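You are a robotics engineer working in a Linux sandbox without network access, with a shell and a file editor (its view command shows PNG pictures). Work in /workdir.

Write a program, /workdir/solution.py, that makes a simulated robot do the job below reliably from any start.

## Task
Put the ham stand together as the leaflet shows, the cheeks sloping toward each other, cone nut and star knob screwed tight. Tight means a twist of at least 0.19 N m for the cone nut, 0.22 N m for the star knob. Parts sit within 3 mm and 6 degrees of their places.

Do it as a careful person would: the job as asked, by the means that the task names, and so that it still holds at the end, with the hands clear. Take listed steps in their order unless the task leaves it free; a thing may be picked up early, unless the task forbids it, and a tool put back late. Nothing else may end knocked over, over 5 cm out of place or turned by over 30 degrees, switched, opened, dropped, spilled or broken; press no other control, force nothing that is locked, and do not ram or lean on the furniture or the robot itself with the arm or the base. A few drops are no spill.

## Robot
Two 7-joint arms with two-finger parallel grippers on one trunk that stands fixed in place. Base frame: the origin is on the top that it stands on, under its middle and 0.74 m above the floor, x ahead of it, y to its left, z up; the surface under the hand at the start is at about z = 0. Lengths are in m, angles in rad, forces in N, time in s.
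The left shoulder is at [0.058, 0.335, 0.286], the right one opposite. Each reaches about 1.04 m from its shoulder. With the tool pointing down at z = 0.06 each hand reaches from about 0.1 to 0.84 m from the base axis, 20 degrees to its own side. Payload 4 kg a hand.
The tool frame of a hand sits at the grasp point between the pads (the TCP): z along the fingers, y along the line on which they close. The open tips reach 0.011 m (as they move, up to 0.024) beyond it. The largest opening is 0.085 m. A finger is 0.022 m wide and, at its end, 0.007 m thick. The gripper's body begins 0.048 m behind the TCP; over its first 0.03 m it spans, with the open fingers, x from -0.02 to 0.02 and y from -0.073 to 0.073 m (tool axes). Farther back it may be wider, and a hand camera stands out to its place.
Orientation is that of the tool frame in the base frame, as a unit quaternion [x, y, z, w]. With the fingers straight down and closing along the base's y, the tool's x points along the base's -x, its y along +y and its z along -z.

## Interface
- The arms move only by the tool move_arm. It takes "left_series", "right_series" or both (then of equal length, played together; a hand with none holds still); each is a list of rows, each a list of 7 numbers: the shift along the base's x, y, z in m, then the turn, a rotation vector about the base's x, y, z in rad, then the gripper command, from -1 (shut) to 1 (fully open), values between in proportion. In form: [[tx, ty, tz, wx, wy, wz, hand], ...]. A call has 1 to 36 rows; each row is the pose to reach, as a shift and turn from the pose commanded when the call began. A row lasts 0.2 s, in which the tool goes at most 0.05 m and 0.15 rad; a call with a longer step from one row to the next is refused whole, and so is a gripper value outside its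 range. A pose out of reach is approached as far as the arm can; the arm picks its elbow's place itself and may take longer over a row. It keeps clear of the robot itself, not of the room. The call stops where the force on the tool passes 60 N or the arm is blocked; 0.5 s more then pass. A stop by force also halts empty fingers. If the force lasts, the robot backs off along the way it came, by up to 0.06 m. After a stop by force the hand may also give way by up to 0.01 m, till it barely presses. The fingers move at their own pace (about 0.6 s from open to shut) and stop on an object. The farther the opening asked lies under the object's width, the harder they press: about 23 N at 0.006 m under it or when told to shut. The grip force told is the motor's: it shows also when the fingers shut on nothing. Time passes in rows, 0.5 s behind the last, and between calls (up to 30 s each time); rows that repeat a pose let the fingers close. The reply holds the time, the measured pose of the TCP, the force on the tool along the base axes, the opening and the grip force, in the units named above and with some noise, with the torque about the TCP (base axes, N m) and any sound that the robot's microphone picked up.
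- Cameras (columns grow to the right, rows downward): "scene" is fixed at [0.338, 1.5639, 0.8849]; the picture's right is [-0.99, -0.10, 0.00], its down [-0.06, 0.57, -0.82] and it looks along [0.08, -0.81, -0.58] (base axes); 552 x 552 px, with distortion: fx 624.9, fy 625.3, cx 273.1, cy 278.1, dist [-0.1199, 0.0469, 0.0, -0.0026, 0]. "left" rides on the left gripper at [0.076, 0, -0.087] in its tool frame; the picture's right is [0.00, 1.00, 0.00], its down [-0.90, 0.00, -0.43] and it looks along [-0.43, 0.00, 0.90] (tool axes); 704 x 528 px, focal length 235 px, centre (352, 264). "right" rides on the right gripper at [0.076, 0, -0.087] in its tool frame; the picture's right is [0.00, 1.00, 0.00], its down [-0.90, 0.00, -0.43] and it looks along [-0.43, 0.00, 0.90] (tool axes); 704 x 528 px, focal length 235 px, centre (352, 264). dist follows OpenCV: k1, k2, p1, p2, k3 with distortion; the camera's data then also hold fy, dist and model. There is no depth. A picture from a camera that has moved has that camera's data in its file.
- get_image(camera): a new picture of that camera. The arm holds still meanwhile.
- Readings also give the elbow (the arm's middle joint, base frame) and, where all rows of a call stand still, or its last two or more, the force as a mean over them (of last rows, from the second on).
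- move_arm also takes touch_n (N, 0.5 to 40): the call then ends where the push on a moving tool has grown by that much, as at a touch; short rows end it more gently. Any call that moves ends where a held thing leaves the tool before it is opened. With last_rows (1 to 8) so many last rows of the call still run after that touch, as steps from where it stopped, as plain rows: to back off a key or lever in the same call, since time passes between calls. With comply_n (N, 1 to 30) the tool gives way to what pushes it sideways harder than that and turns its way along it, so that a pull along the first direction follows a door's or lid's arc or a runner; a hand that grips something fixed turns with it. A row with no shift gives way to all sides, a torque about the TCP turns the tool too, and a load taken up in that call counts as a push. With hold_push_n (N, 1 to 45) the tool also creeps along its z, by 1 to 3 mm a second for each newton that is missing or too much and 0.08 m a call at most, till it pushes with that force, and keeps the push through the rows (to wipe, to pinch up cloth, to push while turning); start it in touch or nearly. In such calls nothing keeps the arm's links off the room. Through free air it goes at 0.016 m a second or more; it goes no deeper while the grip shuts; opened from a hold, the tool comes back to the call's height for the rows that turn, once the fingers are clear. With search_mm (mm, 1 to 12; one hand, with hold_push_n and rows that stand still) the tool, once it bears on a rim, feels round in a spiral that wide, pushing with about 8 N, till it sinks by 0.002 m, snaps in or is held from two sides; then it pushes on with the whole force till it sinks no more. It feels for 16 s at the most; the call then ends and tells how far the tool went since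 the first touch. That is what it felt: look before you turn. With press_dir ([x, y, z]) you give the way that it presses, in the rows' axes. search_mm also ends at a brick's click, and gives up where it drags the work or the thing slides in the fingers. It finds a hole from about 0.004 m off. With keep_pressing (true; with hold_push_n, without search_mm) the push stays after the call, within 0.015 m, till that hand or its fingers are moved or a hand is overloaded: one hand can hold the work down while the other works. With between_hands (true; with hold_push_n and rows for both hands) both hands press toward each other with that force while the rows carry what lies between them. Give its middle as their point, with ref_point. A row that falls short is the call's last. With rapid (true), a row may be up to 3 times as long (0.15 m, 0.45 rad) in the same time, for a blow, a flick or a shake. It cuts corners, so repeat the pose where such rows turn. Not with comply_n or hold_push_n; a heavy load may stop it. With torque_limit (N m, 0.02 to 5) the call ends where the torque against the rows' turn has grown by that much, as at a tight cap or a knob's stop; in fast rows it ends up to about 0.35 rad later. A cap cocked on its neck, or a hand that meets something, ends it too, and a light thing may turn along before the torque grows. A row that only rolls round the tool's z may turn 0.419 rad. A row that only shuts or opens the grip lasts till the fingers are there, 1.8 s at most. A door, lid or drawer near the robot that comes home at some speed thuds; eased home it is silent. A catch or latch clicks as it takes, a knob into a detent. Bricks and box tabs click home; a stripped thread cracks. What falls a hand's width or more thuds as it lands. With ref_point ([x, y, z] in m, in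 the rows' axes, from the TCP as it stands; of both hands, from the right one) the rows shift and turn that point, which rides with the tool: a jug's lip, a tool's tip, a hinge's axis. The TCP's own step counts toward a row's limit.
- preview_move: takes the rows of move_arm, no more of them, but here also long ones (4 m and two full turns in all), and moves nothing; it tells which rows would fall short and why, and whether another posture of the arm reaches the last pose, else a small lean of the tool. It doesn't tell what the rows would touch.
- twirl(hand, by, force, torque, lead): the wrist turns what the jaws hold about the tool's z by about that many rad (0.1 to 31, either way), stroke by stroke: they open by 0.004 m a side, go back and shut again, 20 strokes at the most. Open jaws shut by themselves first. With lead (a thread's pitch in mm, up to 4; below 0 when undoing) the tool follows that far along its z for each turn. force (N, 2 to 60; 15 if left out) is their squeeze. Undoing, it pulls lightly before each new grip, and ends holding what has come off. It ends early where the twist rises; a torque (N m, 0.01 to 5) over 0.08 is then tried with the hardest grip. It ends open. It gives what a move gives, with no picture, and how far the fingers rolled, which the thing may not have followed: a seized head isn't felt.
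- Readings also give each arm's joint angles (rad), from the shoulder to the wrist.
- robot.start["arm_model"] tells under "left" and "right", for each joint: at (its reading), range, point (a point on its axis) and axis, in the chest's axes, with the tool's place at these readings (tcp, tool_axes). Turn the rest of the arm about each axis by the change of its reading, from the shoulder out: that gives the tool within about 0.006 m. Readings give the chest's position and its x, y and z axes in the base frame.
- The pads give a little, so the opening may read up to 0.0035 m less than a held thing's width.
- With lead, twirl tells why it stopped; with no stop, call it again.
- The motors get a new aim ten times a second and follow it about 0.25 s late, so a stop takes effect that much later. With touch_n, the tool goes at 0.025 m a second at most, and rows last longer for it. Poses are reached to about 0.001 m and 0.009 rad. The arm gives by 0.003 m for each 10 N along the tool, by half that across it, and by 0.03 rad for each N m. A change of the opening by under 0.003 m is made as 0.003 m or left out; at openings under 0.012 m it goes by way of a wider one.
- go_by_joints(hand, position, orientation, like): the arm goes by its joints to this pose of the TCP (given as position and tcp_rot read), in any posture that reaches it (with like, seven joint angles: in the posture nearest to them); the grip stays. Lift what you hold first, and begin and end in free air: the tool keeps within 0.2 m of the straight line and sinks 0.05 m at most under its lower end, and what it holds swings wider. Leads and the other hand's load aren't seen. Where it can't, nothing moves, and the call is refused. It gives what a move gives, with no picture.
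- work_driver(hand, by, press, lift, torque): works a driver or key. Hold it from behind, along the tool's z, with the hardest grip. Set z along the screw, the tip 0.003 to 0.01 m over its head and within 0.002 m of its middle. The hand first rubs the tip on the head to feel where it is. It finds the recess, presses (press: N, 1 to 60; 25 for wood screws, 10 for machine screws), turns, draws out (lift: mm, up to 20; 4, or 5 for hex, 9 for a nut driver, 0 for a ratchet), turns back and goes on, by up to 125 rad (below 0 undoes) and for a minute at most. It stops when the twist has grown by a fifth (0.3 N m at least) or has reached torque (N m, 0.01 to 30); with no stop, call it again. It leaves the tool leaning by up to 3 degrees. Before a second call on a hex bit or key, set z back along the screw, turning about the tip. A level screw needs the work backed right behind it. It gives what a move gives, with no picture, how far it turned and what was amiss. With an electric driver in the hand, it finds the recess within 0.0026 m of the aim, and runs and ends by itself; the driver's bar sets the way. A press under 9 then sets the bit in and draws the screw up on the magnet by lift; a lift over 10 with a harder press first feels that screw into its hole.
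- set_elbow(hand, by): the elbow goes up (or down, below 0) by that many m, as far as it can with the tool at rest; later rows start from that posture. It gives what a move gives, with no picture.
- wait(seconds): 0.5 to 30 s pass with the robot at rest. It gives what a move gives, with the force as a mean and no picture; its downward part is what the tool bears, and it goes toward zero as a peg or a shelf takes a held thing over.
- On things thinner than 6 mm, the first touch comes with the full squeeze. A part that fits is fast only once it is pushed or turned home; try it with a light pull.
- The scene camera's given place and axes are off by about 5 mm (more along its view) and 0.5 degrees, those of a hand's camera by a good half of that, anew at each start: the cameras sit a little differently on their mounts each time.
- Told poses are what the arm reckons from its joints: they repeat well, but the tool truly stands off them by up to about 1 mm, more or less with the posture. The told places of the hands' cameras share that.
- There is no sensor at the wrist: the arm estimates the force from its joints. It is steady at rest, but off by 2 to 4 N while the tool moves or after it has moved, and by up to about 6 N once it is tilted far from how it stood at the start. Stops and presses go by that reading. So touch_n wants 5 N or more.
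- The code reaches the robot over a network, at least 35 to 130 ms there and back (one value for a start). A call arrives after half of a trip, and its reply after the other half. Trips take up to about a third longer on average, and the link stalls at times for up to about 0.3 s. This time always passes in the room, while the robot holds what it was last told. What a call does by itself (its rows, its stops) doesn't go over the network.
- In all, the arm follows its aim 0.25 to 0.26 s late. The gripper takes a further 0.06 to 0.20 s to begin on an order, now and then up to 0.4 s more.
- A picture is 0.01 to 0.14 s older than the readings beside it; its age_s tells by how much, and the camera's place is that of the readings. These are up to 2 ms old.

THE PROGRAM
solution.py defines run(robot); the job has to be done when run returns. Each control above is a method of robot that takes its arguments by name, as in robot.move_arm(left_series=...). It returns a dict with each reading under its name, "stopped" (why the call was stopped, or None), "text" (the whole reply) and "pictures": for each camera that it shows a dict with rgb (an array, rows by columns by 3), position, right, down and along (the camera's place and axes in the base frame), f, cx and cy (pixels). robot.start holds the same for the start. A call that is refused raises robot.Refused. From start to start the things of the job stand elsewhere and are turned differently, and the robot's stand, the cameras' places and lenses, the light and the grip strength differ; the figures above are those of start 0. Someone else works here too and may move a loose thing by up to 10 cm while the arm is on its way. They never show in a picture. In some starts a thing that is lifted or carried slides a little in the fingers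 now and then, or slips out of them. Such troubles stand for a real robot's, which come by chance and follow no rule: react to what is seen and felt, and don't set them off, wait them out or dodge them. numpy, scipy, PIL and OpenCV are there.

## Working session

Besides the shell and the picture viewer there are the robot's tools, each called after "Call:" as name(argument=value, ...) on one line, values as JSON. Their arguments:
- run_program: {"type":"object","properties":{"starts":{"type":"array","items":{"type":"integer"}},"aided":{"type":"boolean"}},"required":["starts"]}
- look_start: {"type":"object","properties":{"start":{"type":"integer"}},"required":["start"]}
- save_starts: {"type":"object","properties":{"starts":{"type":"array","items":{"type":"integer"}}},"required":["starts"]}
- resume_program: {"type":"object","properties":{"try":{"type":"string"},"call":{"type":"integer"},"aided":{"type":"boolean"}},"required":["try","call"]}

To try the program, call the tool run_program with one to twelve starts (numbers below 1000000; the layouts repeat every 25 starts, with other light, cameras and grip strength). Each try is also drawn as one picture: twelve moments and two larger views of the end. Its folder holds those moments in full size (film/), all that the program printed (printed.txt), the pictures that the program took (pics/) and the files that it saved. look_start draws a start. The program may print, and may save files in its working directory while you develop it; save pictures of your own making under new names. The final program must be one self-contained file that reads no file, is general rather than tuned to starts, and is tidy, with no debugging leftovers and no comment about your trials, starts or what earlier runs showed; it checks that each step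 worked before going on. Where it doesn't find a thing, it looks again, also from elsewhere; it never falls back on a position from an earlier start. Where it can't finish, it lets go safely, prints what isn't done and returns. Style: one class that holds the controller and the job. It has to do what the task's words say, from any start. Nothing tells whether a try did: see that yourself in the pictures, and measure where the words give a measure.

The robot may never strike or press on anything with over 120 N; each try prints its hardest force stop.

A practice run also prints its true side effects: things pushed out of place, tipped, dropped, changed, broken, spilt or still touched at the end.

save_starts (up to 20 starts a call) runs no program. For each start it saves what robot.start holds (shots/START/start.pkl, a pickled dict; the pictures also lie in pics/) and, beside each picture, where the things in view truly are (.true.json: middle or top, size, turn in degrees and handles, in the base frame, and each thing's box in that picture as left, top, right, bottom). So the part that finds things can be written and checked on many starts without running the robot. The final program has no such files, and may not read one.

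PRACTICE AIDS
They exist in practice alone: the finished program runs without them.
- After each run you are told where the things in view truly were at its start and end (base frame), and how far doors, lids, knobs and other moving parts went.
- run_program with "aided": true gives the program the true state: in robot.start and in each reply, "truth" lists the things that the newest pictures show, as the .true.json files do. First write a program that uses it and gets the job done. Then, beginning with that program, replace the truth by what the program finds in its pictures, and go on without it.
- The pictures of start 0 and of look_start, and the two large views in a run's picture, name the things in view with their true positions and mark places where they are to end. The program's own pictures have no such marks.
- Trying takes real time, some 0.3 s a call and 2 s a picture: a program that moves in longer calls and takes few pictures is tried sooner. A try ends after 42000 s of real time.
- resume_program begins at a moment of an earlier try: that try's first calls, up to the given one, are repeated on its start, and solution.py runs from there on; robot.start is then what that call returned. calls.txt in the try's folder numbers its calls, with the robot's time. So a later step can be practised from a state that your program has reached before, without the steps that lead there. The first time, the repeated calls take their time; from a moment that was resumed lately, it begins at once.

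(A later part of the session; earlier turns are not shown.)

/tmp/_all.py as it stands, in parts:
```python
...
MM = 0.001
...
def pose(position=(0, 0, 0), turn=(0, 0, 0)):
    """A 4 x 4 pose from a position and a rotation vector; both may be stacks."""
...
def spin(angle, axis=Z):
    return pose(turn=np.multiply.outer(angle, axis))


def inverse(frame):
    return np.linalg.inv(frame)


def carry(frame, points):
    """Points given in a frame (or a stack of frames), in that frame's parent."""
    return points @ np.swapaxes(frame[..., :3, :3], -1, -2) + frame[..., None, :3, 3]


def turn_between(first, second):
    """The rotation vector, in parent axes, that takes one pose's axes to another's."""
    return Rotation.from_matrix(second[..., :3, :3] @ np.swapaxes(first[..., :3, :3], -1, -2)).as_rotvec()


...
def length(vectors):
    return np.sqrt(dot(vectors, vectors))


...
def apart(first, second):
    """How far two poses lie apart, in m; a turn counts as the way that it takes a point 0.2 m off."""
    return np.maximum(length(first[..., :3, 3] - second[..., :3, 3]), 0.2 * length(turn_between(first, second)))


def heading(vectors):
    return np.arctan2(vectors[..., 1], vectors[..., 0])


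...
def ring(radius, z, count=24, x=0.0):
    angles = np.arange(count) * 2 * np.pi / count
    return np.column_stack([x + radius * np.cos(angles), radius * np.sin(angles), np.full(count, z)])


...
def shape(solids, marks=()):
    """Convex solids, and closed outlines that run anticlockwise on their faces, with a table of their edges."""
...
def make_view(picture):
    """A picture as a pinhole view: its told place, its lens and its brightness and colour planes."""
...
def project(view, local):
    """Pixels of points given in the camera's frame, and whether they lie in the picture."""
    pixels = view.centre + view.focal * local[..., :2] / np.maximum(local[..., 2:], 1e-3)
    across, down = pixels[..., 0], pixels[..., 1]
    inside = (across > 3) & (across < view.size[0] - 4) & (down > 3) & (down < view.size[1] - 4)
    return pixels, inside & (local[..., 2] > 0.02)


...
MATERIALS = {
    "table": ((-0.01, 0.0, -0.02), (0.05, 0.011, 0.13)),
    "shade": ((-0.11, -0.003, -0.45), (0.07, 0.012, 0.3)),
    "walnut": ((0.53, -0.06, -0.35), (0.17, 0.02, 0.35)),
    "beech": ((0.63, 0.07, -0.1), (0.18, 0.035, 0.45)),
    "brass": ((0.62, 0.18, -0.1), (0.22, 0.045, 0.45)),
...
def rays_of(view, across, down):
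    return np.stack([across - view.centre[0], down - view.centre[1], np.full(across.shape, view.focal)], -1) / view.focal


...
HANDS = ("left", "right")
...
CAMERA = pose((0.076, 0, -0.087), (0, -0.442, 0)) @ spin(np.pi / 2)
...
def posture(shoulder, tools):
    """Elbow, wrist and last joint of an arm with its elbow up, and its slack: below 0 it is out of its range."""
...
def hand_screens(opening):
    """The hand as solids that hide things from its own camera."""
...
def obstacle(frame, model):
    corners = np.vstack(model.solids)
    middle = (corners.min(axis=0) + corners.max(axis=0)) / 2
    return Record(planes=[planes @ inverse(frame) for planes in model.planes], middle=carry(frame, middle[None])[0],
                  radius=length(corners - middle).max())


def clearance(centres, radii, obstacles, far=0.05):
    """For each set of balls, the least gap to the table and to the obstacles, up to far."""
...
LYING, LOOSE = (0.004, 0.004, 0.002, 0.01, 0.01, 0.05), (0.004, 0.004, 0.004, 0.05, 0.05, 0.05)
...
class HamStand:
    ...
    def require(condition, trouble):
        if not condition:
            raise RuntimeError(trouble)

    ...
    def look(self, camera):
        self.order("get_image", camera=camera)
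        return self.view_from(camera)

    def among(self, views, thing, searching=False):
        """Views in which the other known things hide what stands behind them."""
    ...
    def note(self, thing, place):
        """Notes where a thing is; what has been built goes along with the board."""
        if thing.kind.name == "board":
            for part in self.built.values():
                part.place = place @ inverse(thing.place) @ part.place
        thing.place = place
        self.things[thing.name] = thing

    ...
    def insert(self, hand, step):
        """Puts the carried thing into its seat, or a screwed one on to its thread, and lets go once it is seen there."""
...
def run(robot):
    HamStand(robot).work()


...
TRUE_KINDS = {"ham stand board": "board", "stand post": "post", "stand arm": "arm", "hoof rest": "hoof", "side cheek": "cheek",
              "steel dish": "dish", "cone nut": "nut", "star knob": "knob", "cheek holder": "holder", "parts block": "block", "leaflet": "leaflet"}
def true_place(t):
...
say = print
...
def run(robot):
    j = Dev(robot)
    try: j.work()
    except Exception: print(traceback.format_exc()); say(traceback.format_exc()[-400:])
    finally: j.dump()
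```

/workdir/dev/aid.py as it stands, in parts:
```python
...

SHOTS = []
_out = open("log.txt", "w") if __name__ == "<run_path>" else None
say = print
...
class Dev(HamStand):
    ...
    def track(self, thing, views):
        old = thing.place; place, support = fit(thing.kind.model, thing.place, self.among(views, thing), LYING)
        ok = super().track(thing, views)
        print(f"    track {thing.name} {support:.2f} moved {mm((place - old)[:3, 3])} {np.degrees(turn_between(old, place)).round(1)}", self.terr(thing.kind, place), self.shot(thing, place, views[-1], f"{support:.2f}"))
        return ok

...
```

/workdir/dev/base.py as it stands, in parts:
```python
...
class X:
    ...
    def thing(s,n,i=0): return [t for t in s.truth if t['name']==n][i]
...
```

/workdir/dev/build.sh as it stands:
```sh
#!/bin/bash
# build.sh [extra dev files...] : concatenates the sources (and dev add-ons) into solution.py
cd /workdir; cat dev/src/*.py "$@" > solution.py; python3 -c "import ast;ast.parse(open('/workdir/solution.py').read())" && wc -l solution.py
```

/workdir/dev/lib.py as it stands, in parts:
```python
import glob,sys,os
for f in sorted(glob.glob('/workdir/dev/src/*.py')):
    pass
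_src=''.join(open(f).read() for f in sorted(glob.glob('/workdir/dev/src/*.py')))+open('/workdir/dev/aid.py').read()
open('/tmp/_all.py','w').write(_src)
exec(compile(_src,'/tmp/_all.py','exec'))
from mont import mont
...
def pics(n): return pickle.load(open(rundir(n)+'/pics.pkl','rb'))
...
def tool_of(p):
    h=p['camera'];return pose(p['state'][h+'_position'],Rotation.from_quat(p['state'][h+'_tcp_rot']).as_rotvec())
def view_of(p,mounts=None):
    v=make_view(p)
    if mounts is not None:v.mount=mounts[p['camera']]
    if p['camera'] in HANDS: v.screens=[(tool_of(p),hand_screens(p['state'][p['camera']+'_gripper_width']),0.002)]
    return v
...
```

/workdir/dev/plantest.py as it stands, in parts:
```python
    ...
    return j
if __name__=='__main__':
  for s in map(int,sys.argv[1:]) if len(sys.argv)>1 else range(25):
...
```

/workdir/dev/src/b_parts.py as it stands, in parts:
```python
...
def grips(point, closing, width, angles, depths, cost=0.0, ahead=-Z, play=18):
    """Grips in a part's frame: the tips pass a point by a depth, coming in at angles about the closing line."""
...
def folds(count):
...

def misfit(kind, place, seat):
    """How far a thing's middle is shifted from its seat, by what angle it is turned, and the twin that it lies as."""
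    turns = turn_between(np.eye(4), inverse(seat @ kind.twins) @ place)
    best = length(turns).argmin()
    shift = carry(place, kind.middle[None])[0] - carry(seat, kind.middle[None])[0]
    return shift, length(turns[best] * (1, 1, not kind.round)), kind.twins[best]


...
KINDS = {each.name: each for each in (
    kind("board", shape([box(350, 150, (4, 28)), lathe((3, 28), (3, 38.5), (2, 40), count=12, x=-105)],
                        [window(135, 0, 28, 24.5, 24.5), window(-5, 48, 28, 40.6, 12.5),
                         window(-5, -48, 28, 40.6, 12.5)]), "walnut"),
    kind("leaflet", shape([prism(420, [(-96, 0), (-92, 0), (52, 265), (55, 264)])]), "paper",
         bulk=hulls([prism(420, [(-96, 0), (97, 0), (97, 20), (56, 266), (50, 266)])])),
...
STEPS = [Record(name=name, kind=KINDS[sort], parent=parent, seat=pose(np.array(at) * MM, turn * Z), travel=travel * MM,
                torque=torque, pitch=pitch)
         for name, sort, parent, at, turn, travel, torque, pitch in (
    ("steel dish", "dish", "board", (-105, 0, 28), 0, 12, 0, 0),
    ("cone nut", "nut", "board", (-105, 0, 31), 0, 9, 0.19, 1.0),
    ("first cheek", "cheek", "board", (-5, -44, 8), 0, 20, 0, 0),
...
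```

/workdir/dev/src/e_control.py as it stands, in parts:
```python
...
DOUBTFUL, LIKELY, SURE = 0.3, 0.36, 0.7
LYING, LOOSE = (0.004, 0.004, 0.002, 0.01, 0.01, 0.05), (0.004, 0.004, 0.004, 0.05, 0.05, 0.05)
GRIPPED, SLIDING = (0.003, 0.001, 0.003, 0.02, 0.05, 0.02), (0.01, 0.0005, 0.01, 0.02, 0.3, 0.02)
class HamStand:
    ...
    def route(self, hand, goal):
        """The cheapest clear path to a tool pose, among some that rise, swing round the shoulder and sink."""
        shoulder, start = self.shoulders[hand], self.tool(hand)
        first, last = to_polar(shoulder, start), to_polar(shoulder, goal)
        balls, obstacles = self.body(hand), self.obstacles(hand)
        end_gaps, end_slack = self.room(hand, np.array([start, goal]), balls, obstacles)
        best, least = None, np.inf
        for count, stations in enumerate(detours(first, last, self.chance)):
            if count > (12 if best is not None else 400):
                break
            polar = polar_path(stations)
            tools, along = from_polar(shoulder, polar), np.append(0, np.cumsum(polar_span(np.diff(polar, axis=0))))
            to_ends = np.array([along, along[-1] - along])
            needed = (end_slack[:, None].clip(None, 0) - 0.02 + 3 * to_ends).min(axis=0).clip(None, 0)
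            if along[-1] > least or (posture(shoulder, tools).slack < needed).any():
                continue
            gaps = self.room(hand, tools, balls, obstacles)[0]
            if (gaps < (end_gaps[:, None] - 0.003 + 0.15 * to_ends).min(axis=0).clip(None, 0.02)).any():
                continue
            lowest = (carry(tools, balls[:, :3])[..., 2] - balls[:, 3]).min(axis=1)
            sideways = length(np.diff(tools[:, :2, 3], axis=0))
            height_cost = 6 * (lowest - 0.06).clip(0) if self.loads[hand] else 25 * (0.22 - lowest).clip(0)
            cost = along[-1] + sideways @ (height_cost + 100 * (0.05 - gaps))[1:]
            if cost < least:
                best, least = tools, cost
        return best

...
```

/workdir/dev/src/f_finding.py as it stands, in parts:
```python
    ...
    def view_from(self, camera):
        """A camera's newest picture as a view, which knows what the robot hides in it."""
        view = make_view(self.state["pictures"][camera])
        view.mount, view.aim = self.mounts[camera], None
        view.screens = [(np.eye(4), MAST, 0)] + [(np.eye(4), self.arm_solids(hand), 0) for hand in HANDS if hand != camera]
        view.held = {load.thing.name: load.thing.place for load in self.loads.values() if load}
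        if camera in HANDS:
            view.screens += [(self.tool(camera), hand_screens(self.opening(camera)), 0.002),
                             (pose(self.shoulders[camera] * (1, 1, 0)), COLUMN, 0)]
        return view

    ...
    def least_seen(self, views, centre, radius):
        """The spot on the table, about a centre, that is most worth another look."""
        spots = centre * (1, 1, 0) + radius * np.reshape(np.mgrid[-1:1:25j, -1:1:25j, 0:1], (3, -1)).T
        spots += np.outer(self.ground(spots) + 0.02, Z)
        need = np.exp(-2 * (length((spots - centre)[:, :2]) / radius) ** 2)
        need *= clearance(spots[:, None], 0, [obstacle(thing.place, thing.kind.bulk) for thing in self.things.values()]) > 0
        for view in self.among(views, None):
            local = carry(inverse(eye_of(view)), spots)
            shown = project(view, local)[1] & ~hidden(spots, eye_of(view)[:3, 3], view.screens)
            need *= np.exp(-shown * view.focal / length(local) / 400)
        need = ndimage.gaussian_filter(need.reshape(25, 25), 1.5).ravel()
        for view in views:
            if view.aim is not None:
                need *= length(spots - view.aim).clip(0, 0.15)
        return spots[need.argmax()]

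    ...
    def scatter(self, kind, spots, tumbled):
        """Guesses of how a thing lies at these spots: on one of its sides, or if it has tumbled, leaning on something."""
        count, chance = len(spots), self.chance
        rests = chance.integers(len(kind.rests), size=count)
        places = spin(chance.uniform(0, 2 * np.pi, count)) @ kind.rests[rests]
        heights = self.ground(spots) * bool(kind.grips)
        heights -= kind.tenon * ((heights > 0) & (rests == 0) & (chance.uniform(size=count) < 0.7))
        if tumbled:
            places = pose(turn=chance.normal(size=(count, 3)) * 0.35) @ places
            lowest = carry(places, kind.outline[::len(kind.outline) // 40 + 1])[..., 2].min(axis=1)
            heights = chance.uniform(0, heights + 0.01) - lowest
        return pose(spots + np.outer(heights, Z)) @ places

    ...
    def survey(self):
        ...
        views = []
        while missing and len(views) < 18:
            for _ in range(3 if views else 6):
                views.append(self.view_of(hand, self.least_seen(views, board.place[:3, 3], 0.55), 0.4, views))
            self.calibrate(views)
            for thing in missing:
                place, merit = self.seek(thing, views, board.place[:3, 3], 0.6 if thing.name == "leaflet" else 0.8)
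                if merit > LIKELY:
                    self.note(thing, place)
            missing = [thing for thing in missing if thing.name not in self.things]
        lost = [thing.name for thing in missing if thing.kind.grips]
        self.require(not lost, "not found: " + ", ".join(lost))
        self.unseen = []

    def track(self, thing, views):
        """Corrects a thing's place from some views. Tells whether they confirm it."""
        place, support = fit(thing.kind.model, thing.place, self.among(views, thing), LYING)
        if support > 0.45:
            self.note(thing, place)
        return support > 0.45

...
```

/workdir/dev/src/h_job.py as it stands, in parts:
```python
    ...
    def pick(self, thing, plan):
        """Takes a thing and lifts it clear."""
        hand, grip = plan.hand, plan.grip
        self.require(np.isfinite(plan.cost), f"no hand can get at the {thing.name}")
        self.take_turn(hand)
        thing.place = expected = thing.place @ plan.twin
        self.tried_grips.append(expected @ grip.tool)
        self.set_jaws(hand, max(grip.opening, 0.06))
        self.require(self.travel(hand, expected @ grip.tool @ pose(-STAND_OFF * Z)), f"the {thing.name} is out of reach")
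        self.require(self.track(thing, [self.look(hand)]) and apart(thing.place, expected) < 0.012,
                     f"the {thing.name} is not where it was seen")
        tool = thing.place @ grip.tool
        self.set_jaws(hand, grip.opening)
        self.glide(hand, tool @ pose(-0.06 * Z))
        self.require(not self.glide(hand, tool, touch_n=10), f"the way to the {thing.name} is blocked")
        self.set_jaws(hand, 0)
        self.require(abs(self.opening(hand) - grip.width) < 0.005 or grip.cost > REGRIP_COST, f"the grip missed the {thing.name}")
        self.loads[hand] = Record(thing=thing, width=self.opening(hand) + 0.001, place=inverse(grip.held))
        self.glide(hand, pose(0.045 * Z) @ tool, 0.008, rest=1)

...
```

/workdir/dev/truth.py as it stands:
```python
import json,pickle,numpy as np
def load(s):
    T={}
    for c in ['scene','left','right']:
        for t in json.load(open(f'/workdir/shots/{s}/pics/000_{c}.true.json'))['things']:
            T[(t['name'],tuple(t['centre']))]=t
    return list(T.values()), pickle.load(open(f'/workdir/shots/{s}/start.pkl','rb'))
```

```bash
cd /workdir/dev && sed -i 's/need \*= np.exp(-shown \* view.focal \/ length(local) \/ 400)/need *= np.exp(-view.focal * shown \/ length(local) \/ 400)/' src/f_finding.py && cat > mock.py <<'EOF'
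"""Crude offline stand-in for the robot: only for finding errors in the code. mock.py LAYOUT [slip rate] [seed]"""
import sys;sys.path.insert(0,'/workdir/dev')
from lib import *
import lib
from truth import load
INV={v:k for k,v in TRUE_KINDS.items()}
def rgb_of(m):
    w,g,l=np.add(MATERIALS[m][0],(0.02,0.015,4.8));mid=l-g/3
    return np.exp([mid+w/2,mid+g,mid-w/2])-6
class Mock:
    class Refused(Exception):pass
    def __init__(s,layout,slip,seed):
        T,st=load(layout);s.rng=np.random.default_rng(seed);s.slip=slip;s.st={k:v for k,v in st.items() if k!='pictures'};s.pic0=st['pictures']
        s.W=[Record(kind=KINDS[TRUE_KINDS[t['name']]],place=true_place(t)) for t in T if t['name'] in TRUE_KINDS]
        have=[w.kind.name for w in s.W]
        for k,p in(('knob',(.3,0.05,0)),('hoof',(.35,.15,0))):
            if k not in have:s.W.append(Record(kind=KINDS[k],place=pose(p)))
        for w in s.W:
            if w.kind.name=='board':w.place[2,3]=0
        s.T={h:pose(st[h+'_position'],Rotation.from_quat(st[h+'_tcp_rot']).as_rotvec()) for h in HANDS};s.w={h:.085 for h in HANDS};s.held={h:None for h in HANDS}
        s.start=s.reply();s.start['pictures']={c:s.render(c) for c in('scene',)+HANDS}
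    def get(s,n):return [w for w in s.W if w.kind.name==n][0]
    def reply(s,stopped=None,text=''):
        for h in HANDS:
            T=s.T[h];s.st.update({h+'_position':T[:3,3].copy(),h+'_tcp_rot':Rotation.from_matrix(T[:3,:3]).as_quat(),h+'_gripper_width':s.w[h],
              h+'_elbow':posture(np.array([.06,.33 if h=='left' else -.33,.286]),T).elbow})
        s.st['truth']=[dict(name=INV[w.kind.name],centre=carry(w.place,w.kind.middle[None])[0],yaw=np.degrees(heading(w.place[:3,0])),tilt=round(np.degrees(np.arccos(w.place[2,2].clip(-1,1))))) for w in s.W]
        return dict(s.st,text=text,stopped=stopped)
    def render(s,c):
        p=dict(s.pic0[c],dist=None)
        if c in HANDS:
            E=s.T[c]@CAMERA;p.update(position=E[:3,3],right=E[:3,0],down=E[:3,1],along=E[:3,2])
        v=make_view(p);H,W=v.rgb.shape[:2];im=np.zeros((H,W,3),np.float32)+rgb_of('table');D=np.full((H,W),9.,np.float32)
        items=[(w.place,w.kind.bulk if w.kind.name=='dish' else w.kind.model,w.kind.colour,w.kind) for w in s.W]
        if c in HANDS:items.append((s.T[c],hand_screens(s.w[c]),'black',None))
        for frame,m,col,kind in items:
            L=inverse(v.told)@frame
            for corners,planes in zip(m.solids,m.planes):
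                cs,pl=carry(L,corners),np.float32(planes@inverse(L));px=project(v,cs)[0]
                lo,hi=(np.clip(e,0,v.size).astype(int) for e in(px.min(0)-1,px.max(0)+2))
                if cs[:,2].max()<.02 or (hi<=lo).any():continue
                R=np.float32(rays_of(v,*np.mgrid[lo[1]:hi[1],lo[0]:hi[0]][::-1]));r=np.moveaxis(R@pl[:,:3].T,-1,0)
                x=-pl[:,3,None,None]/np.where(r==0,1e-9,r);e=np.where(r<0,x,0);en=e.max(0);lv=np.where(r>=0,x,9).min(0)
                sl=np.s_[lo[1]:hi[1],lo[0]:hi[0]];hit=(en<lv)&(en<D[sl])&(en>0);D[sl][hit]=en[hit]
                sh=(.75+.3*(planes[:,:3]@frame[:3,:3].T)@(.5,.3,.9))[e.argmax(0)[hit]]
                if kind and kind.name in('board','arm','block','holder'):
                    q=carry(inverse(L),R[hit]*en[hit][:,None]);E=m.ends[(m.normals[:,0]==m.normals[:,1]).all(1)].reshape(-1,8,3)
                    for o in E:sh[((q>o.min(0)-(0,0,1e-4))&(q<o.max(0)+(0,0,1e-4))).all(1)]*=.5
                im[sl][hit]=sh[:,None]*rgb_of(col)
        p['rgb']=(cv2.GaussianBlur(im,(0,0),.6)+s.rng.normal(size=im.shape)*1.5).clip(0,255).astype(np.uint8);return p
    def get_image(s,camera):return dict(text='',stopped=None,pictures={camera:s.render(camera)},truth=s.reply()['truth'])
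    def set_elbow(s,**a):return s.reply()
    def floor(s,w):
        for st in STEPS:
            if st.kind is w.kind:
                seat=s.get(st.parent).place@st.seat;sh,turn,tw=misfit(w.kind,w.place,seat);d=length((w.place-seat)[:2,3])
                if turn<.1 and d<.012:
                    h=(st.travel-.003 if st.torque else 0) if d<.0008 else st.travel
                    return (w.place-seat)[2,3]-h,(pose(h*Z)@seat@tw if d<.0008 else None)
        return carry(w.place,w.kind.outline)[:,2].min(),None
    def drop(s,h,tumble):
        w=s.held[h][0];s.held[h]=None;seat=s.floor(w)[1]
        if seat is not None and not tumble:w.place=seat;return
        mid=carry(w.place,w.kind.middle[None])[0]*(1,1,0);rests=w.kind.rests
        if tumble:
            spot=mid
            for r in np.linspace(0.01,.2,200):
                spot=mid+s.rng.normal(size=3)*(r,r,0)
                if clearance((spot+.02*Z)[None,None],0,[obstacle(o.place,o.kind.bulk) for o in s.W if o is not w],.2)[0]>min(.0199,w.kind.radius) and min(length(carry(o.place,o.kind.outline)[:,:2]-spot[:2]).min() for o in s.W if o is not w)>w.kind.radius:break
            w.place=pose(spot,s.rng.uniform(0,7)*Z)@rests[s.rng.integers(len(rests))]
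        else:
            C=(spin(np.arange(360)*np.pi/180)[:,None,None]@rests[:,None]@w.kind.twins).reshape(-1,4,4);c=C[length(turn_between(C,w.place)).argmin()]
            w.place=pose(mid-carry(c,w.kind.middle[None])[0]*(1,1,0))@c
    def move_arm(s,touch_n=None,**a):
        for h in HANDS:
            if h+'_series' not in a:continue
            R=np.array(a[h+'_series']);D=np.vstack([np.zeros(7),R]);T0=s.T[h].copy()
            if not(len(R)<=36 and length(np.diff(D[:,:3],axis=0)).max()<.05 and length(turn_between(spin(1,D[:-1,3:6]),spin(1,D[1:,3:6]))).max()<.15 and abs(R[:,6]).max()<=1):raise ValueError(('refused',R))
            want=(R[-1,6]+1)*.0425
            if s.held[h] and want>s.w[h]:s.drop(h,False)
            if not s.held[h]:
                for w in s.W:
                    q=carry(inverse(T0)@w.place,w.kind.outline if w.kind.name!='dish' else MM*ring(44,14,200));q=q[(abs(q[:,0])<.02)&(q[:,2]<.035)&(abs(q[:,1])<s.w[h]/2+.001)&(q[:,2]>-.03)]
                    if len(q) and w.kind.grips and want==0:
                        g=min(((apart(w.place@t@g.tool,T0),i,t) for t in w.kind.twins for i,g in enumerate(w.kind.grips)),key=lambda x:x[0]);G=w.kind.grips[g[1]]
                        ok=g[0]<.012;s.held[h]=[w,inverse(g[2]@G.held) if ok else inverse(T0)@w.place];s.w[h]=G.width-.001 if ok else np.ptp(q[:,1]);break
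                else:s.w[h]=want
            for r in R:
                T=pose(turn=r[3:6])@T0;T[:3,3]=T0[:3,3]+r[:3];step=length((T-s.T[h])[:3,3]);s.T[h]=T
                if s.held[h]:
                    w,L=s.held[h];w.place=T@L
                    if touch_n and (g:=s.floor(w)[0])<0:
                        s.T[h]=pose(-g*Z)@T;w.place=s.T[h]@L;return s.reply('the force on the tool changed by as much as was asked')
                    if s.rng.uniform()<step*s.slip:s.drop(h,True);s.w[h]=0;return s.reply('the held thing left the tool')
                    if s.rng.uniform()<step*s.slip:s.held[h][1]=pose((0,0,.005),(0,s.rng.normal()*.1,0))@L
        return s.reply()
    def twirl(s,hand,by,lead,**a):
        st=[x for x in STEPS if x.pitch==lead][0];w=s.get(st.kind.name);left=(w.place-s.get(st.parent).place@st.seat)[2,3];d=min(left,by/6.283*lead*MM)
        w.place=pose(-d*Z)@w.place;s.T[hand]=pose(-d*Z)@s.T[hand];s.held[hand]=None
        return s.reply(None,'stopped: the twist at the wrist rose to the torque asked for' if d==left else '')
if __name__=='__main__':
    import os;os.makedirs('/tmp/mock'+sys.argv[1],exist_ok=True);os.chdir('/tmp/mock'+sys.argv[1]);lib._out=open('log.txt','w')
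    a=sys.argv[1:]+[0,0];t=time.time();m=Mock(int(a[0]),float(a[1]),int(a[2]));lib.run(m);say(f'{time.time()-t:.0f}s')
EOF
export OMP_NUM_THREADS=1 OPENBLAS_NUM_THREADS=1; (timeout 550 python3 mock.py 4 & timeout 550 python3 mock.py 7; wait) 2>&1 | tail -20; cut -c1-170 /tmp/mock4/log.txt | head -50
```

```text
built 8 calls 583 troubles dish:96 knob:469
85s
built 5 calls 969 troubles arm:554 arm:596 arm:633 arm:653 arm:737 arm:768 arm:797 arm:832 arm:864 arm:892 arm:920 arm:954
185s
    seek board v3 r0.80 merit 1.11 err [0.0 0.0 0.0] tilt 0/0 dyaw 0 #0 1.6s
    calibrate 6 [-0.2 0.2 -0.2] [ 0.01  0.01 -0.  ] err [-0.1 0.0 0.3] tilt 0/0 dyaw -0
    seek leaflet v6 r0.60 merit 0.90 err [0.1 -0.0 0.3] tilt 0/0 dyaw -0 #1 1.7s
    seek block v6 r0.80 merit 1.09 err [-0.1 0.0 0.1] tilt 0/0 dyaw 0 #2 1.6s
    seek holder v6 r0.80 merit 1.02 err [-0.1 0.1 0.3] tilt 0/0 dyaw -0 #3 1.5s
    seek post v6 r0.80 merit 0.74 err [-0.0 0.1 0.6] tilt 0/0 dyaw 0 #4 1.8s
    seek arm v6 r0.80 merit 1.04 err [-0.1 0.1 0.1] tilt 0/0 dyaw 0 #5 1.8s
    seek hoof rest v6 r0.80 merit 0.74 err [-0.0 0.2 0.2] tilt 0/0 dyaw -0 #6 2.1s
    seek first cheek v6 r0.80 merit 0.94 err [0.0 0.1 0.2] tilt 0/0 dyaw -0 #7 1.6s
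    seek second cheek v6 r0.80 merit 0.90 err [-0.0 0.1 0.3] tilt 0/0 dyaw 0 #8 1.3s
    seek steel dish v6 r0.80 merit 0.60 err [0.4 -0.0 -0.0] tilt 1/0 dyaw 0 #9 1.6s
    seek cone nut v6 r0.80 merit 0.97 err [0.1 0.0 0.2] tilt 90/90 dyaw 0 #10 1.4s
    seek star knob v6 r0.80 merit 0.74 err [-0.1 0.1 0.2] tilt 0/0 dyaw 0 #11 1.5s
===== steel dish call 36 t 0.0
   locate steel dish 36
    calibrate 6 [-0.0 -0.0 0.0] [-0.    0.   -0.01] err [-0.0 0.0 -0.0] tilt 0/0 dyaw 0
    regain steel dish merit 0.57 moved [0.3 -0.9 -1.6] 0.5deg err [0.7 -0.9 -1.7] tilt 1/0 dyaw 0 #12 0.6s
    seek steel dish v2 r0.12 merit 0.58 err [0.7 -0.9 -1.8] tilt 1/0 dyaw 0 #13 0.2s
    seek steel dish v2 r0.12 tumbled merit 0.57 err [0.6 -1.0 -1.6] tilt 2/0 dyaw 0 #14 0.5s
   inspect steel dish False [218.8 -63.7 -29.7] 1.0deg
   plan steel dish right cost 8.29 direct False grip [50.7 0.0 29.4] z[-0.42  0.   -0.91] w0.0035 lean 24 0.1s
    track steel dish 0.53 moved [-0.1 -1.1 -0.8] [-0.1 -0.2  0.3] err [0.6 -2.0 -2.4] tilt 1/0 dyaw 0 #15
    inhand steel dish merit 0.54 moved [-0.9 -0.1 0.2] 0.5deg err [-0.6 -0.6 -0.2] tilt 26/26 dyaw 0 #16 0.3s
   set_down 84
    inhand steel dish merit 0.53 moved [-0.0 -0.0 0.0] 0.1deg err [-0.7 -0.5 -0.2] tilt 0/0 dyaw 0 #17 0.3s
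   locate steel dish 91
    regain steel dish merit 0.55 moved [1.2 1.3 -1.7] 13.4deg err [0.5 0.8 -1.6] tilt 1/0 dyaw 0 #18 0.6s
    seek steel dish v2 r0.12 merit 0.55 err [0.3 1.0 -1.6] tilt 0/0 dyaw 0 #19 0.3s
    seek steel dish v2 r0.12 tumbled merit 0.54 err [0.4 0.8 -1.3] tilt 2/0 dyaw 0 #20 0.5s
   inspect steel dish False [-215.7 -54.5 -29.6] 1.4deg
   plan steel dish left cost 9.24 direct False grip [50.7 0.0 29.4] z[-0.42  0.   -0.91] w0.0035 lean 24 0.1s
    calibrate 6 [0.0 -0.1 0.1] [-0.01 -0.   -0.  ] err [0.0 -0.0 -0.1] tilt 0/0 dyaw -0
    track steel dish 0.48 moved [0.9 -0.4 0.1] [ 0.  -0.1  0.3] err [1.4 0.4 -1.5] tilt 1/0 dyaw 0 #21
    inhand steel dish merit 0.63 moved [-0.9 0.0 0.5] 0.5deg err [0.4 0.8 -0.4] tilt 27/26 dyaw 0 #22 0.3s
   set_down 143
    inhand steel dish merit 0.65 moved [0.0 -0.1 0.1] 0.1deg err [0.8 0.5 -0.3] tilt 0/1 dyaw 0 #23 0.3s
   locate steel dish 150
    regain steel dish merit 0.57 moved [-0.6 -1.4 -1.5] 4.1deg err [0.2 -0.8 -1.5] tilt 2/0 dyaw 0 #24 0.6s
    seek steel dish v2 r0.12 merit 0.57 err [0.3 -0.6 -1.5] tilt 1/0 dyaw 0 #25 0.3s
    seek steel dish v2 r0.12 tumbled merit 0.58 err [-0.8 0.1 -1.7] tilt 5/0 dyaw 0 #26 0.4s
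   inspect steel dish False [-217.4 -57.2 -29.5] 1.9deg
   plan steel dish right cost 2.23 direct True grip [57.8 0.0 26.0] z[-0.77  0.   -0.64] w0.0035 lean 48 0.0s
    track steel dish 0.53 moved [1.5 -0.7 0.1] [-0.7 -0.   0. ] err [1.7 -1.4 -1.4] tilt 1/0 dyaw 0 #27
    inhand steel dish merit 0.60 moved [0.1 0.2 -1.8] 0.9deg err [1.0 -0.2 -0.4] tilt 1/0 dyaw 0 #28 0.3s
    inhand steel dish merit 0.68 moved [0.2 0.4 -1.5] 3.6deg err [-0.0 1.0 0.3] tilt 0/1 dyaw 0 #29 0.3s
    track board 0.92 moved [-0.0 0.0 0.1] [ 0. -0.  0.] err [-0.0 -0.0 0.0] tilt 0/0 dyaw 0 #30
    inhand steel dish merit 0.68 moved [-0.1 -0.1 0.4] 0.3deg err [0.2 0.8 0.1] tilt 0/1 dyaw 0 #31 0.3s
    lower True [0.0 -0.0 12.3] F[0. 0. 0.]
    lower True [-0.7 0.5 12.3] F[0. 0. 0.]
    lower True [0.8 -0.5 12.3] F[0. 0. 0.]
```

```bash
cd /workdir/dev && grep -B4 "TROUBLE" /tmp/mock4/log.txt | cut -c1-150; sed -n '/===== arm/,$p' /tmp/mock7/log.txt | head -24 | cut -c1-170;  sed -n '/===== cone/,/===== first/p' /tmp/mock7/log.txt | grep -E "plan|locate|set_d|FAIL" | cut -c1-150
```

```text
   inspect arm False [-29.4 26.1 -145.0] 90.8deg
   plan arm right cost 16.02 direct False grip [-31.4 -1.2 19.1] z[ 0.54  0.12 -0.83] w0.046 lean 57 1.0s
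    track arm 0.00 moved [-1.5 -2.5 -0.0] [ 0.1 -0.1  0. ] err [-30.8 23.6 32.6] tilt 90/0 dyaw 14 <<<BAD #108
arm: the arm is not where it was seen; trying again
!! TROUBLE 554 RuntimeError: the arm is not where it was seen
--
   inspect arm False [-22.1 22.2 -155.7] 92.0deg
   plan arm right cost 16.19 direct False grip [-31.7 -0.7 18.9] z[ 0.56  0.05 -0.83] w0.037 lean 57 0.8s
    track arm 0.00 moved [5.3 -3.1 2.6] [ 0.  -0.1 -1.1] err [-16.7 19.3 24.5] tilt 92/0 dyaw 4 <<<BAD #118
arm: the arm is not where it was seen; trying again
!! TROUBLE 596 RuntimeError: the arm is not where it was seen
--
   inspect arm False [-18.0 39.7 -101.3] 104.4deg
   plan arm right cost 15.88 direct False grip [-34.1 -7.4 6.3] z[0.76 0.6  0.24] w0.036 lean 43 1.1s
    track arm 0.23 moved [3.5 1.5 0.5] [0.2 0.7 1.2] err [-14.4 41.1 76.9] tilt 89/0 dyaw 37 <<<BAD #128
arm: the arm is not where it was seen; trying again
!! TROUBLE 633 RuntimeError: the arm is not where it was seen
--
   inspect arm False [-12.7 25.5 -87.5] 102.1deg
   plan arm right cost 16.45 direct False grip [-36.7 0.3 6.2] z[ 0.97 -0.06  0.23] w0.039 lean 14 0.9s
    track arm 0.16 moved [1.5 1.0 -0.2] [-0.4  0.   0. ] err [-11.2 26.4 89.9] tilt 90/0 dyaw -18 <<<BAD #132
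arm: the arm is not where it was seen; trying again
!! TROUBLE 653 RuntimeError: the arm is not where it was seen
--
    inhand arm merit 0.48 moved [14.1 0.1 3.6] 2.3deg err [-119.2 110.0 63.6] tilt 2/0 dyaw 7 <<<BAD #152 0.3s
    inhand arm merit 0.48 moved [-0.5 0.0 0.4] 1.2deg err [42.1 42.6 233.1] tilt 1/0 dyaw 0 <<<BAD #153 0.3s
    track post 0.27 moved [0.8 1.6 -0.1] [-0.1  0.   0.1] err [-78.1 -13.6 -127.8] tilt 0/88 dyaw -39 <<<BAD #154
arm: the post is not where it was; trying again
!! TROUBLE 737 RuntimeError: the post is not where it was
--
   inspect arm False [-89.6 -136.9 -159.8] 156.9deg
   plan arm right cost 0.78 direct True grip [19.1 0.0 24.5] z[-0.26  0.   -0.97] w0.036000000000000004 lean 15 0.0s
    track arm 0.43 moved [0.3 -0.5 0.3] [0.1 0.1 0. ] err [-89.3 -137.5 18.1] tilt 1/0 dyaw -23 <<<BAD #160
arm: the arm is not where it was seen; trying again
!! TROUBLE 768 RuntimeError: the arm is not where it was seen
--
    inhand arm merit 0.61 moved [-1.2 -0.0 -0.8] 1.9deg err [-89.4 -137.3 63.8] tilt 2/0 dyaw -23 <<<BAD #165 0.3s
    inhand arm merit 0.58 moved [-0.0 0.0 -0.1] 0.0deg err [42.4 42.4 233.7] tilt 0/0 dyaw 0 <<<BAD #166 0.3s
    track post 0.05 moved [0.9 3.0 -0.1] [-0.1  0.1  0.3] err [-49.9 -32.4 -126.6] tilt 0/92 dyaw 25 <<<BAD #167
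arm: the post is not where it was; trying again
!! TROUBLE 797 RuntimeError: the post is not where it was
--
    inhand arm merit 0.46 moved [-0.2 -0.3 -0.1] 1.6deg err [-134.2 188.2 62.5] tilt 4/0 dyaw -23 <<<BAD #174 0.3s
    inhand arm merit 0.46 moved [0.0 -0.1 -0.1] 1.8deg err [42.6 42.5 233.7] tilt 2/0 dyaw 0 <<<BAD #175 0.3s
    track post 0.17 moved [2.3 -0.6 -0.7] [0.1 0.1 0.8] err [-53.3 -34.5 -129.3] tilt 0/90 dyaw -3 <<<BAD #176
arm: the post is not where it was; trying again
!! TROUBLE 832 RuntimeError: the post is not where it was
--
    inhand arm merit 0.47 moved [-1.0 -0.2 -14.7] 19.9deg err [42.4 44.2 78.4] tilt 20/0 dyaw -0 <<<BAD #182 0.3s
    inhand arm merit 0.48 moved [-0.1 0.0 -0.0] 0.4deg err [0.1 -60.0 233.6] tilt 0/0 dyaw 0 <<<BAD #183 0.3s
    track post 0.28 moved [2.0 -1.9 0.1] [ 0.1  0.2 -0.8] err [-33.2 82.9 -107.8] tilt 0/70 dyaw 5 <<<BAD #184
arm: the post is not where it was; trying again
!! TROUBLE 864 RuntimeError: the post is not where it was
--
    track arm 0.60 moved [-0.3 -0.5 -0.9] [-0.   0.1 -0.1] err [-7.6 -53.4 18.5] tilt 0/0 dyaw 1 <<<BAD #188
    inhand arm merit 0.45 moved [-0.3 -0.0 0.7] 0.2deg err [-7.8 -52.9 63.0] tilt 0/0 dyaw 1 <<<BAD #189 0.4s
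   set_down 892
arm: there is no way to put the arm there; trying again
!! TROUBLE 892 RuntimeError: there is no way to put the arm there
--
    track arm 0.59 moved [-0.6 0.9 -0.9] [-0.2  0.2  0. ] err [-8.0 -51.8 17.4] tilt 1/0 dyaw 1 <<<BAD #194
    inhand arm merit 0.38 moved [23.2 -0.9 -21.0] 0.9deg err [4.4 -79.1 71.5] tilt 2/0 dyaw 2 <<<BAD #195 0.3s
   set_down 920
arm: there is no way to put the arm there; trying again
!! TROUBLE 920 RuntimeError: there is no way to put the arm there
--
    inhand arm merit 0.42 moved [26.3 1.3 -9.2] 22.5deg err [12.7 -69.3 72.3] tilt 22/0 dyaw 4 <<<BAD #200 0.3s
    inhand arm merit 0.40 moved [20.2 0.8 -4.0] 4.1deg err [-12.5 -48.1 244.9] tilt 4/0 dyaw 1 <<<BAD #201 0.3s
    track post 0.14 moved [-1.2 3.8 0.4] [-0.2 -0.1 -0. ] err [-28.1 86.6 -116.9] tilt 0/112 dyaw -1 <<<BAD #202
arm: the post is not where it was; trying again
!! TROUBLE 954 RuntimeError: the post is not where it was
===== arm call 416 t 0.0
   locate arm 416
    regain arm merit 1.16 moved [0.1 -0.0 0.2] 0.0deg err [-0.0 -0.0 0.0] tilt 0/0 dyaw -0 #83 0.6s
   inspect arm False [-64.5 323.0 -178.0] 17.1deg
   plan arm right cost 0.41 direct True grip [15.0 0.0 28.0] z[ 0.  0. -1.] w0.036000000000000004 lean 0 0.0s
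    track arm 0.91 moved [0.2 0.3 0.6] [-0.1  0.   0. ] err [0.2 0.3 0.6] tilt 0/0 dyaw -0 #84
    inhand arm merit 1.08 moved [0.0 0.0 0.0] 0.3deg err [0.0 -0.0 -0.0] tilt 0/0 dyaw -0 #85 0.3s
    inhand arm merit 1.00 moved [-0.0 -0.0 0.0] 0.0deg err [0.0 -0.0 -0.0] tilt 0/0 dyaw -0 #86 0.3s
    track post 0.71 moved [-0.0 0.9 0.5] [ 0.2  0.  -0. ] err [0.0 0.5 0.5] tilt 0/0 dyaw -0 #87
    inhand arm merit 1.02 moved [0.0 -0.0 0.1] 0.2deg err [0.0 -0.0 -0.1] tilt 0/0 dyaw -0 #88 0.3s
    lower True [0.0 0.0 -0.6] F[0. 0. 0.]
    inhand arm merit 0.99 moved [0.0 -0.0 0.2] 0.2deg err [0.0 -0.0 -0.2] tilt 0/0 dyaw -0 #89 0.3s
   locate arm 445
    regain arm merit 1.00 moved [-0.1 -0.3 0.3] 0.3deg err [-0.0 -0.0 0.1] tilt 0/0 dyaw -0 #90 0.6s
    track post 0.85 moved [0.0 -0.5 -0.7] [-0.1 -0.  -0.1] err [0.0 0.2 -0.2] tilt 0/0 dyaw -0 #91
   inspect arm True [-0.1 0.0 0.2] 0.2deg
===== star knob call 457 t 0.0
   locate star knob 457
    regain star knob merit 0.77 moved [0.1 -0.0 0.1] 2.0deg err [0.0 -0.1 0.1] tilt 0/0 dyaw 0 #92 0.6s
   inspect star knob False [77.8 275.1 -195.9] 0.2deg
   plan star knob right cost 0.00 direct True grip [0.0 0.0 29.4] z[ 0.  0. -1.] w0.041 lean 0 0.1s
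    track star knob 0.45 moved [-0.2 0.1 0.5] [-0.   0.   4.3] err [-0.2 0.1 0.6] tilt 0/0 dyaw 0 #93
star knob: the star knob is not where it was seen; trying again
!! TROUBLE 469 RuntimeError: the star knob is not where it was seen
   locate cone nut 155
   plan cone nut left cost inf direct False grip [-0.8 -12.2 14.0] z[ 0.26  0.97 -0.  ] w0.041 lean 0 2.3s
   plan cone nut right cost 16.66 direct False grip [2.7 -10.8 -3.2] z[-0.17  0.6   0.78] w0.032 lean 57 2.3s
   locate second cheek 164
   plan second cheek right cost 0.50 direct True grip [0.0 -1.2 49.9] z[ 0.   -0.5  -0.87] w0.052000000000000005 lean 30 0.0s
   set_down 183
   locate second cheek 189
   locate cone nut 197
   plan cone nut right cost 16.65 direct False grip [4.8 -10.2 -3.0] z[-0.29  0.57  0.77] w0.032 lean 57 2.2s
   set_down 217
   locate cone nut 224
   plan cone nut right cost 2.19 direct True grip [12.6 0.0 25.6] z[-0.71  0.   -0.71] w0.0265 lean 45 0.1s
   locate cone nut 256
   locate cone nut 277
```

```bash
cd /workdir/dev && sed -n '/===== arm/,$p' /tmp/mock4/log.txt | head -24 | cut -c1-150; grep -B3 "TROUBLE" /tmp/mock7/log.txt | head -4| cut -c1-150
```

```text
===== arm call 461 t 0.0
   locate arm 461
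    regain arm merit 1.17 moved [0.1 -0.1 -0.0] 0.1deg err [0.0 0.0 0.1] tilt 0/0 dyaw 0 #80 0.6s
   inspect arm False [-200.1 188.8 -177.9] 37.0deg
   plan arm right cost 0.46 direct True grip [15.0 0.0 28.0] z[ 0.  0. -1.] w0.036000000000000004 lean 0 0.0s
    track arm 0.91 moved [0.0 -0.3 0.6] [ 0.1  0.  -0. ] err [0.1 -0.3 0.6] tilt 0/0 dyaw 0 #81
    inhand arm merit 1.13 moved [0.0 -0.0 0.0] 0.3deg err [0.0 -0.0 -0.0] tilt 0/0 dyaw 0 #82 0.3s
    inhand arm merit 1.01 moved [-0.0 -0.0 0.0] 0.0deg err [0.0 0.0 -0.0] tilt 0/0 dyaw -0 #83 0.3s
    track post 0.68 moved [-0.4 0.2 -0.3] [ 0.  -0.   0.1] err [-0.4 0.0 -0.4] tilt 0/0 dyaw 0 #84
    inhand arm merit 1.05 moved [-0.0 0.0 0.0] 0.0deg err [0.0 0.0 -0.1] tilt 0/0 dyaw 0 #85 0.3s
    lower False [0.0 -0.0 -4.0] F[0. 0. 0.]
    inhand arm merit 1.01 moved [0.0 0.0 0.2] 0.2deg err [0.0 -0.0 -0.2] tilt 0/0 dyaw 0 #86 0.3s
   locate arm 489
    regain arm merit 0.16 moved [2.2 -0.8 -7.1] 0.2deg err [2.3 -0.8 166.4] tilt 0/0 dyaw 0 <<<BAD #87 0.5s
    seek arm v2 r0.12 merit 0.18 err [122.9 -49.1 36.8] tilt 90/0 dyaw -2 <<<BAD #88 0.5s
    seek arm v2 r0.12 tumbled merit 0.31 err [113.3 -24.4 74.7] tilt 76/0 dyaw 33 <<<BAD #89 0.5s
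    regain arm merit 0.10 moved [-2.2 0.7 -1.6] 1.9deg err [-2.2 0.7 171.9] tilt 0/0 dyaw -2 <<<BAD #90 0.7s
    seek arm v4 r0.19 merit 0.15 err [82.4 -111.5 35.8] tilt 90/0 dyaw -10 <<<BAD #91 1.0s
    seek arm v4 r0.19 tumbled merit 0.30 err [117.0 -47.5 7.0] tilt 100/0 dyaw -15 <<<BAD #92 1.0s
    regain arm merit 0.10 moved [-2.2 0.7 -1.6] 1.9deg err [-2.2 0.7 171.9] tilt 0/0 dyaw -2 <<<BAD #93 0.6s
    seek arm v5 r0.26 merit 0.20 err [177.1 -51.0 6.6] tilt 90/0 dyaw 0 <<<BAD #94 1.1s
    seek arm v5 r0.26 tumbled merit 0.28 err [38.6 -92.1 18.4] tilt 33/0 dyaw 16 <<<BAD #95 1.2s
    regain arm merit 0.10 moved [4.9 -2.0 21.7] 3.9deg err [4.9 -2.0 195.1] tilt 4/0 dyaw 1 <<<BAD #96 1.1s
    seek arm v7 r0.33 merit 0.17 err [-231.8 79.5 35.0] tilt 90/0 dyaw 4 <<<BAD #97 1.6s
   plan steel dish left cost inf direct False grip [50.7 0.0 29.4] z[-0.42  0.   -0.91] w0.0035 lean 25 0.1s
   plan steel dish left cost inf direct False grip [50.7 0.0 29.4] z[-0.42  0.   -0.91] w0.0035 lean 25 0.1s
steel dish: no hand can get at the steel dish; trying again
!! TROUBLE 96 RuntimeError: no hand can get at the steel dish
```

```bash
cd /workdir/dev && python3 - <<'EOF'
p='src/b_parts.py';s=open(p).read()
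s=s.replace('''def misfit(''','''def middle_of(kind, place):
    return carry(place, kind.middle[None])[0]


def lowest(kind, place):
    return carry(place, kind.outline)[..., 2].min(axis=-1)


def laid_flat(kind, place):
    """The nearest pose in which a thing lies on the table, or None if it is far from any."""
    ups = (kind.rests[:, None] @ inverse(kind.twins))[..., 2, :3].reshape(-1, 3)
    up = place[:3, :3] @ ups[np.argmax(ups @ place[2, :3])]
    if up[2] < (0.985 if kind.round else 0.995) or abs(lowest(kind, place)) > 0.005:
        return None
    middle = middle_of(kind, place)
    place = pose(middle, np.cross(up, Z)) @ pose(-middle) @ place
    return pose(-lowest(kind, place) * Z) @ place


def misfit(''')
s=s.replace("shift = carry(place, kind.middle[None])[0] - carry(seat, kind.middle[None])[0]\n    return shift, length(","return middle_of(kind, place) - middle_of(kind, seat), length(")
open(p,'w').write(s)
import re
for f in ('e_control','f_finding','g_planning','h_job'):
    p=f'src/{f}.py';s=open(p).read()
    s=re.sub(r"carry\((\w+(?:\.\w+)*), ((?:\w+\.)*kind)\.middle\[None\]\)\[0\]",r"middle_of(\2, \1)",s)
    s=re.sub(r"carry\((\w+(?:\.\w+)*), ((?:\w+\.)*kind)\.outline\)\[:, 2\]\.min\(\)",r"lowest(\2, \1)",s)
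    if f=='e_control':
        s=s.replace("LYING, LOOSE = (0.004, 0.004, 0.002, 0.01, 0.01, 0.05), (0.004, 0.004, 0.004, 0.05, 0.05, 0.05)","FLAT, LYING = (0.004, 0.004, 0.00003, 0.001, 0.001, 0.05), (0.004, 0.004, 0.002, 0.01, 0.01, 0.05)\nLOOSE = (0.004, 0.004, 0.004, 0.05, 0.05, 0.05)")
        s=s.replace("lowest = (carry","low = (carry").replace("(lowest - 0.06)","(low - 0.06)").replace("(0.22 - lowest)","(0.22 - low)")
    if f=='f_finding':
        s=s.replace("lowest = carry(places","low = carry(places").replace("+ 0.01) - lowest","+ 0.01) - low")
        s=s.replace('''        place, support = fit(thing.kind.model, thing.place, self.among(views, thing), LYING)
''','''        flat = laid_flat(thing.kind, thing.place) if thing.kind.grips else None
        place, freedom = (thing.place, LYING) if flat is None else (flat, FLAT)
        place, support = fit(thing.kind.model, place, self.among(views, thing), freedom)
''')
        s=s.replace('''                    self.note(thing, place)
                    return views[-2:]
''','''                    self.note(thing, place)
                    self.track(thing, views[-2:])
                    return views[-2:]
''')
    if f=='h_job':
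        s=s.replace('''        self.require(self.track(thing, [self.look(hand)]) and apart(thing.place, expected) < 0.012,
                     f"the {thing.name} is not where it was seen")
        tool = thing.place @ grip.tool
''','''        seen = self.track(thing, [self.look(hand)])
        shift, turn, _ = misfit(thing.kind, thing.place, expected)
        self.require(seen and length(shift) < 0.012 and turn < 0.2, f"the {thing.name} is not where it was seen")
        if thing.kind.round:
            thing.place = thing.place @ spin(turn_between(np.eye(4), inverse(thing.place) @ expected)[2])
        tool = thing.place @ grip.tool
''')
    open(p,'w').write(s)
s=open('mock.py').read()
s=s.replace("""        for st in STEPS:
            if st.kind is w.kind:
                seat=s.get(st.parent).place@st.seat;""","""        for st,tw in itertools.product(STEPS,folds(4)):
            if st.kind is w.kind:
                seat=s.get(st.parent).place@(tw if st.parent=='post' else np.eye(4))@st.seat;""")
open('mock.py','w').write(s)
s=open('aid.py').read()
s=s.replace("""        old = thing.place; place, support = fit(thing.kind.model, thing.place, self.among(views, thing), LYING)
        ok = super().track(thing, views)
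""","""        old = thing.place; ok = super().track(thing, views); place, support = LAST_FIT
""").replace("SHOTS = []\n","""SHOTS, LAST_FIT, _fit = [], [], fit


def fit(*a, **k):
    LAST_FIT[:] = _fit(*a, **k); return tuple(LAST_FIT)


""")
open('aid.py','w').write(s)
EOF
grep -n "\.middle\[None\])\[0\]" src/*.py | cut -c1-140; export OMP_NUM_THREADS=1 OPENBLAS_NUM_THREADS=1; (timeout 550 python3 mock.py 4 & timeout 550 python3 mock.py 24 0.3; wait) 2>&1 | tail -20;  grep -h "TROUBLE" /tmp/mock{4,24}/log.txt | cut -c1-150; cd ..; dev/build.sh dev/aid.py
```

```text
src/b_parts.py:66:    return carry(place, kind.middle[None])[0]
built 0 calls 347 troubles dish:75 dish:95 dish:115 dish:135 dish:155 dish:174 dish:193 dish:212 dish:234 dish:255 dish:277 dish:297 dish:318 dish:341
69s
built 8 calls 495 troubles dish:78
80s
!! TROUBLE 78 RuntimeError: the steel dish is not where it was seen
!! TROUBLE 75 RuntimeError: the steel dish is not where it was seen
!! TROUBLE 95 RuntimeError: the steel dish is not where it was seen
!! TROUBLE 115 RuntimeError: the steel dish is not where it was seen
!! TROUBLE 135 RuntimeError: the steel dish is not where it was seen
!! TROUBLE 155 RuntimeError: the steel dish is not where it was seen
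!! TROUBLE 174 RuntimeError: the steel dish is not where it was seen
!! TROUBLE 193 RuntimeError: the steel dish is not where it was seen
!! TROUBLE 212 RuntimeError: the steel dish is not where it was seen
!! TROUBLE 234 RuntimeError: the steel dish is not where it was seen
!! TROUBLE 255 RuntimeError: the steel dish is not where it was seen
!! TROUBLE 277 RuntimeError: the steel dish is not where it was seen
!! TROUBLE 297 RuntimeError: the steel dish is not where it was seen
!! TROUBLE 318 RuntimeError: the steel dish is not where it was seen
!! TROUBLE 341 RuntimeError: the steel dish is not where it was seen
1747 solution.py
```

```bash
cd /workdir && grep "track steel" /tmp/mock4/log.txt | head -3 | cut -c1-120; sed -i 's/support > 0.45/support > 0.35/g' dev/src/f_finding.py && dev/build.sh dev/aid.py
```

```text
    track steel dish 0.38 moved [0.1 1.6 1.7] [-0.9 -0.5  0.3] err [0.7 0.8 -0.0] tilt 0/0 dyaw 0 #15
    track steel dish 0.43 moved [-0.7 0.0 1.7] [-0.9 -0.5 -0.1] err [-0.1 -0.7 -0.0] tilt 0/0 dyaw 0 #16
    track steel dish 0.40 moved [0.0 0.4 1.2] [-1.3 -0.5  0.4] err [0.4 -0.3 -0.0] tilt 0/0 dyaw 0 #20
1747 solution.py
```

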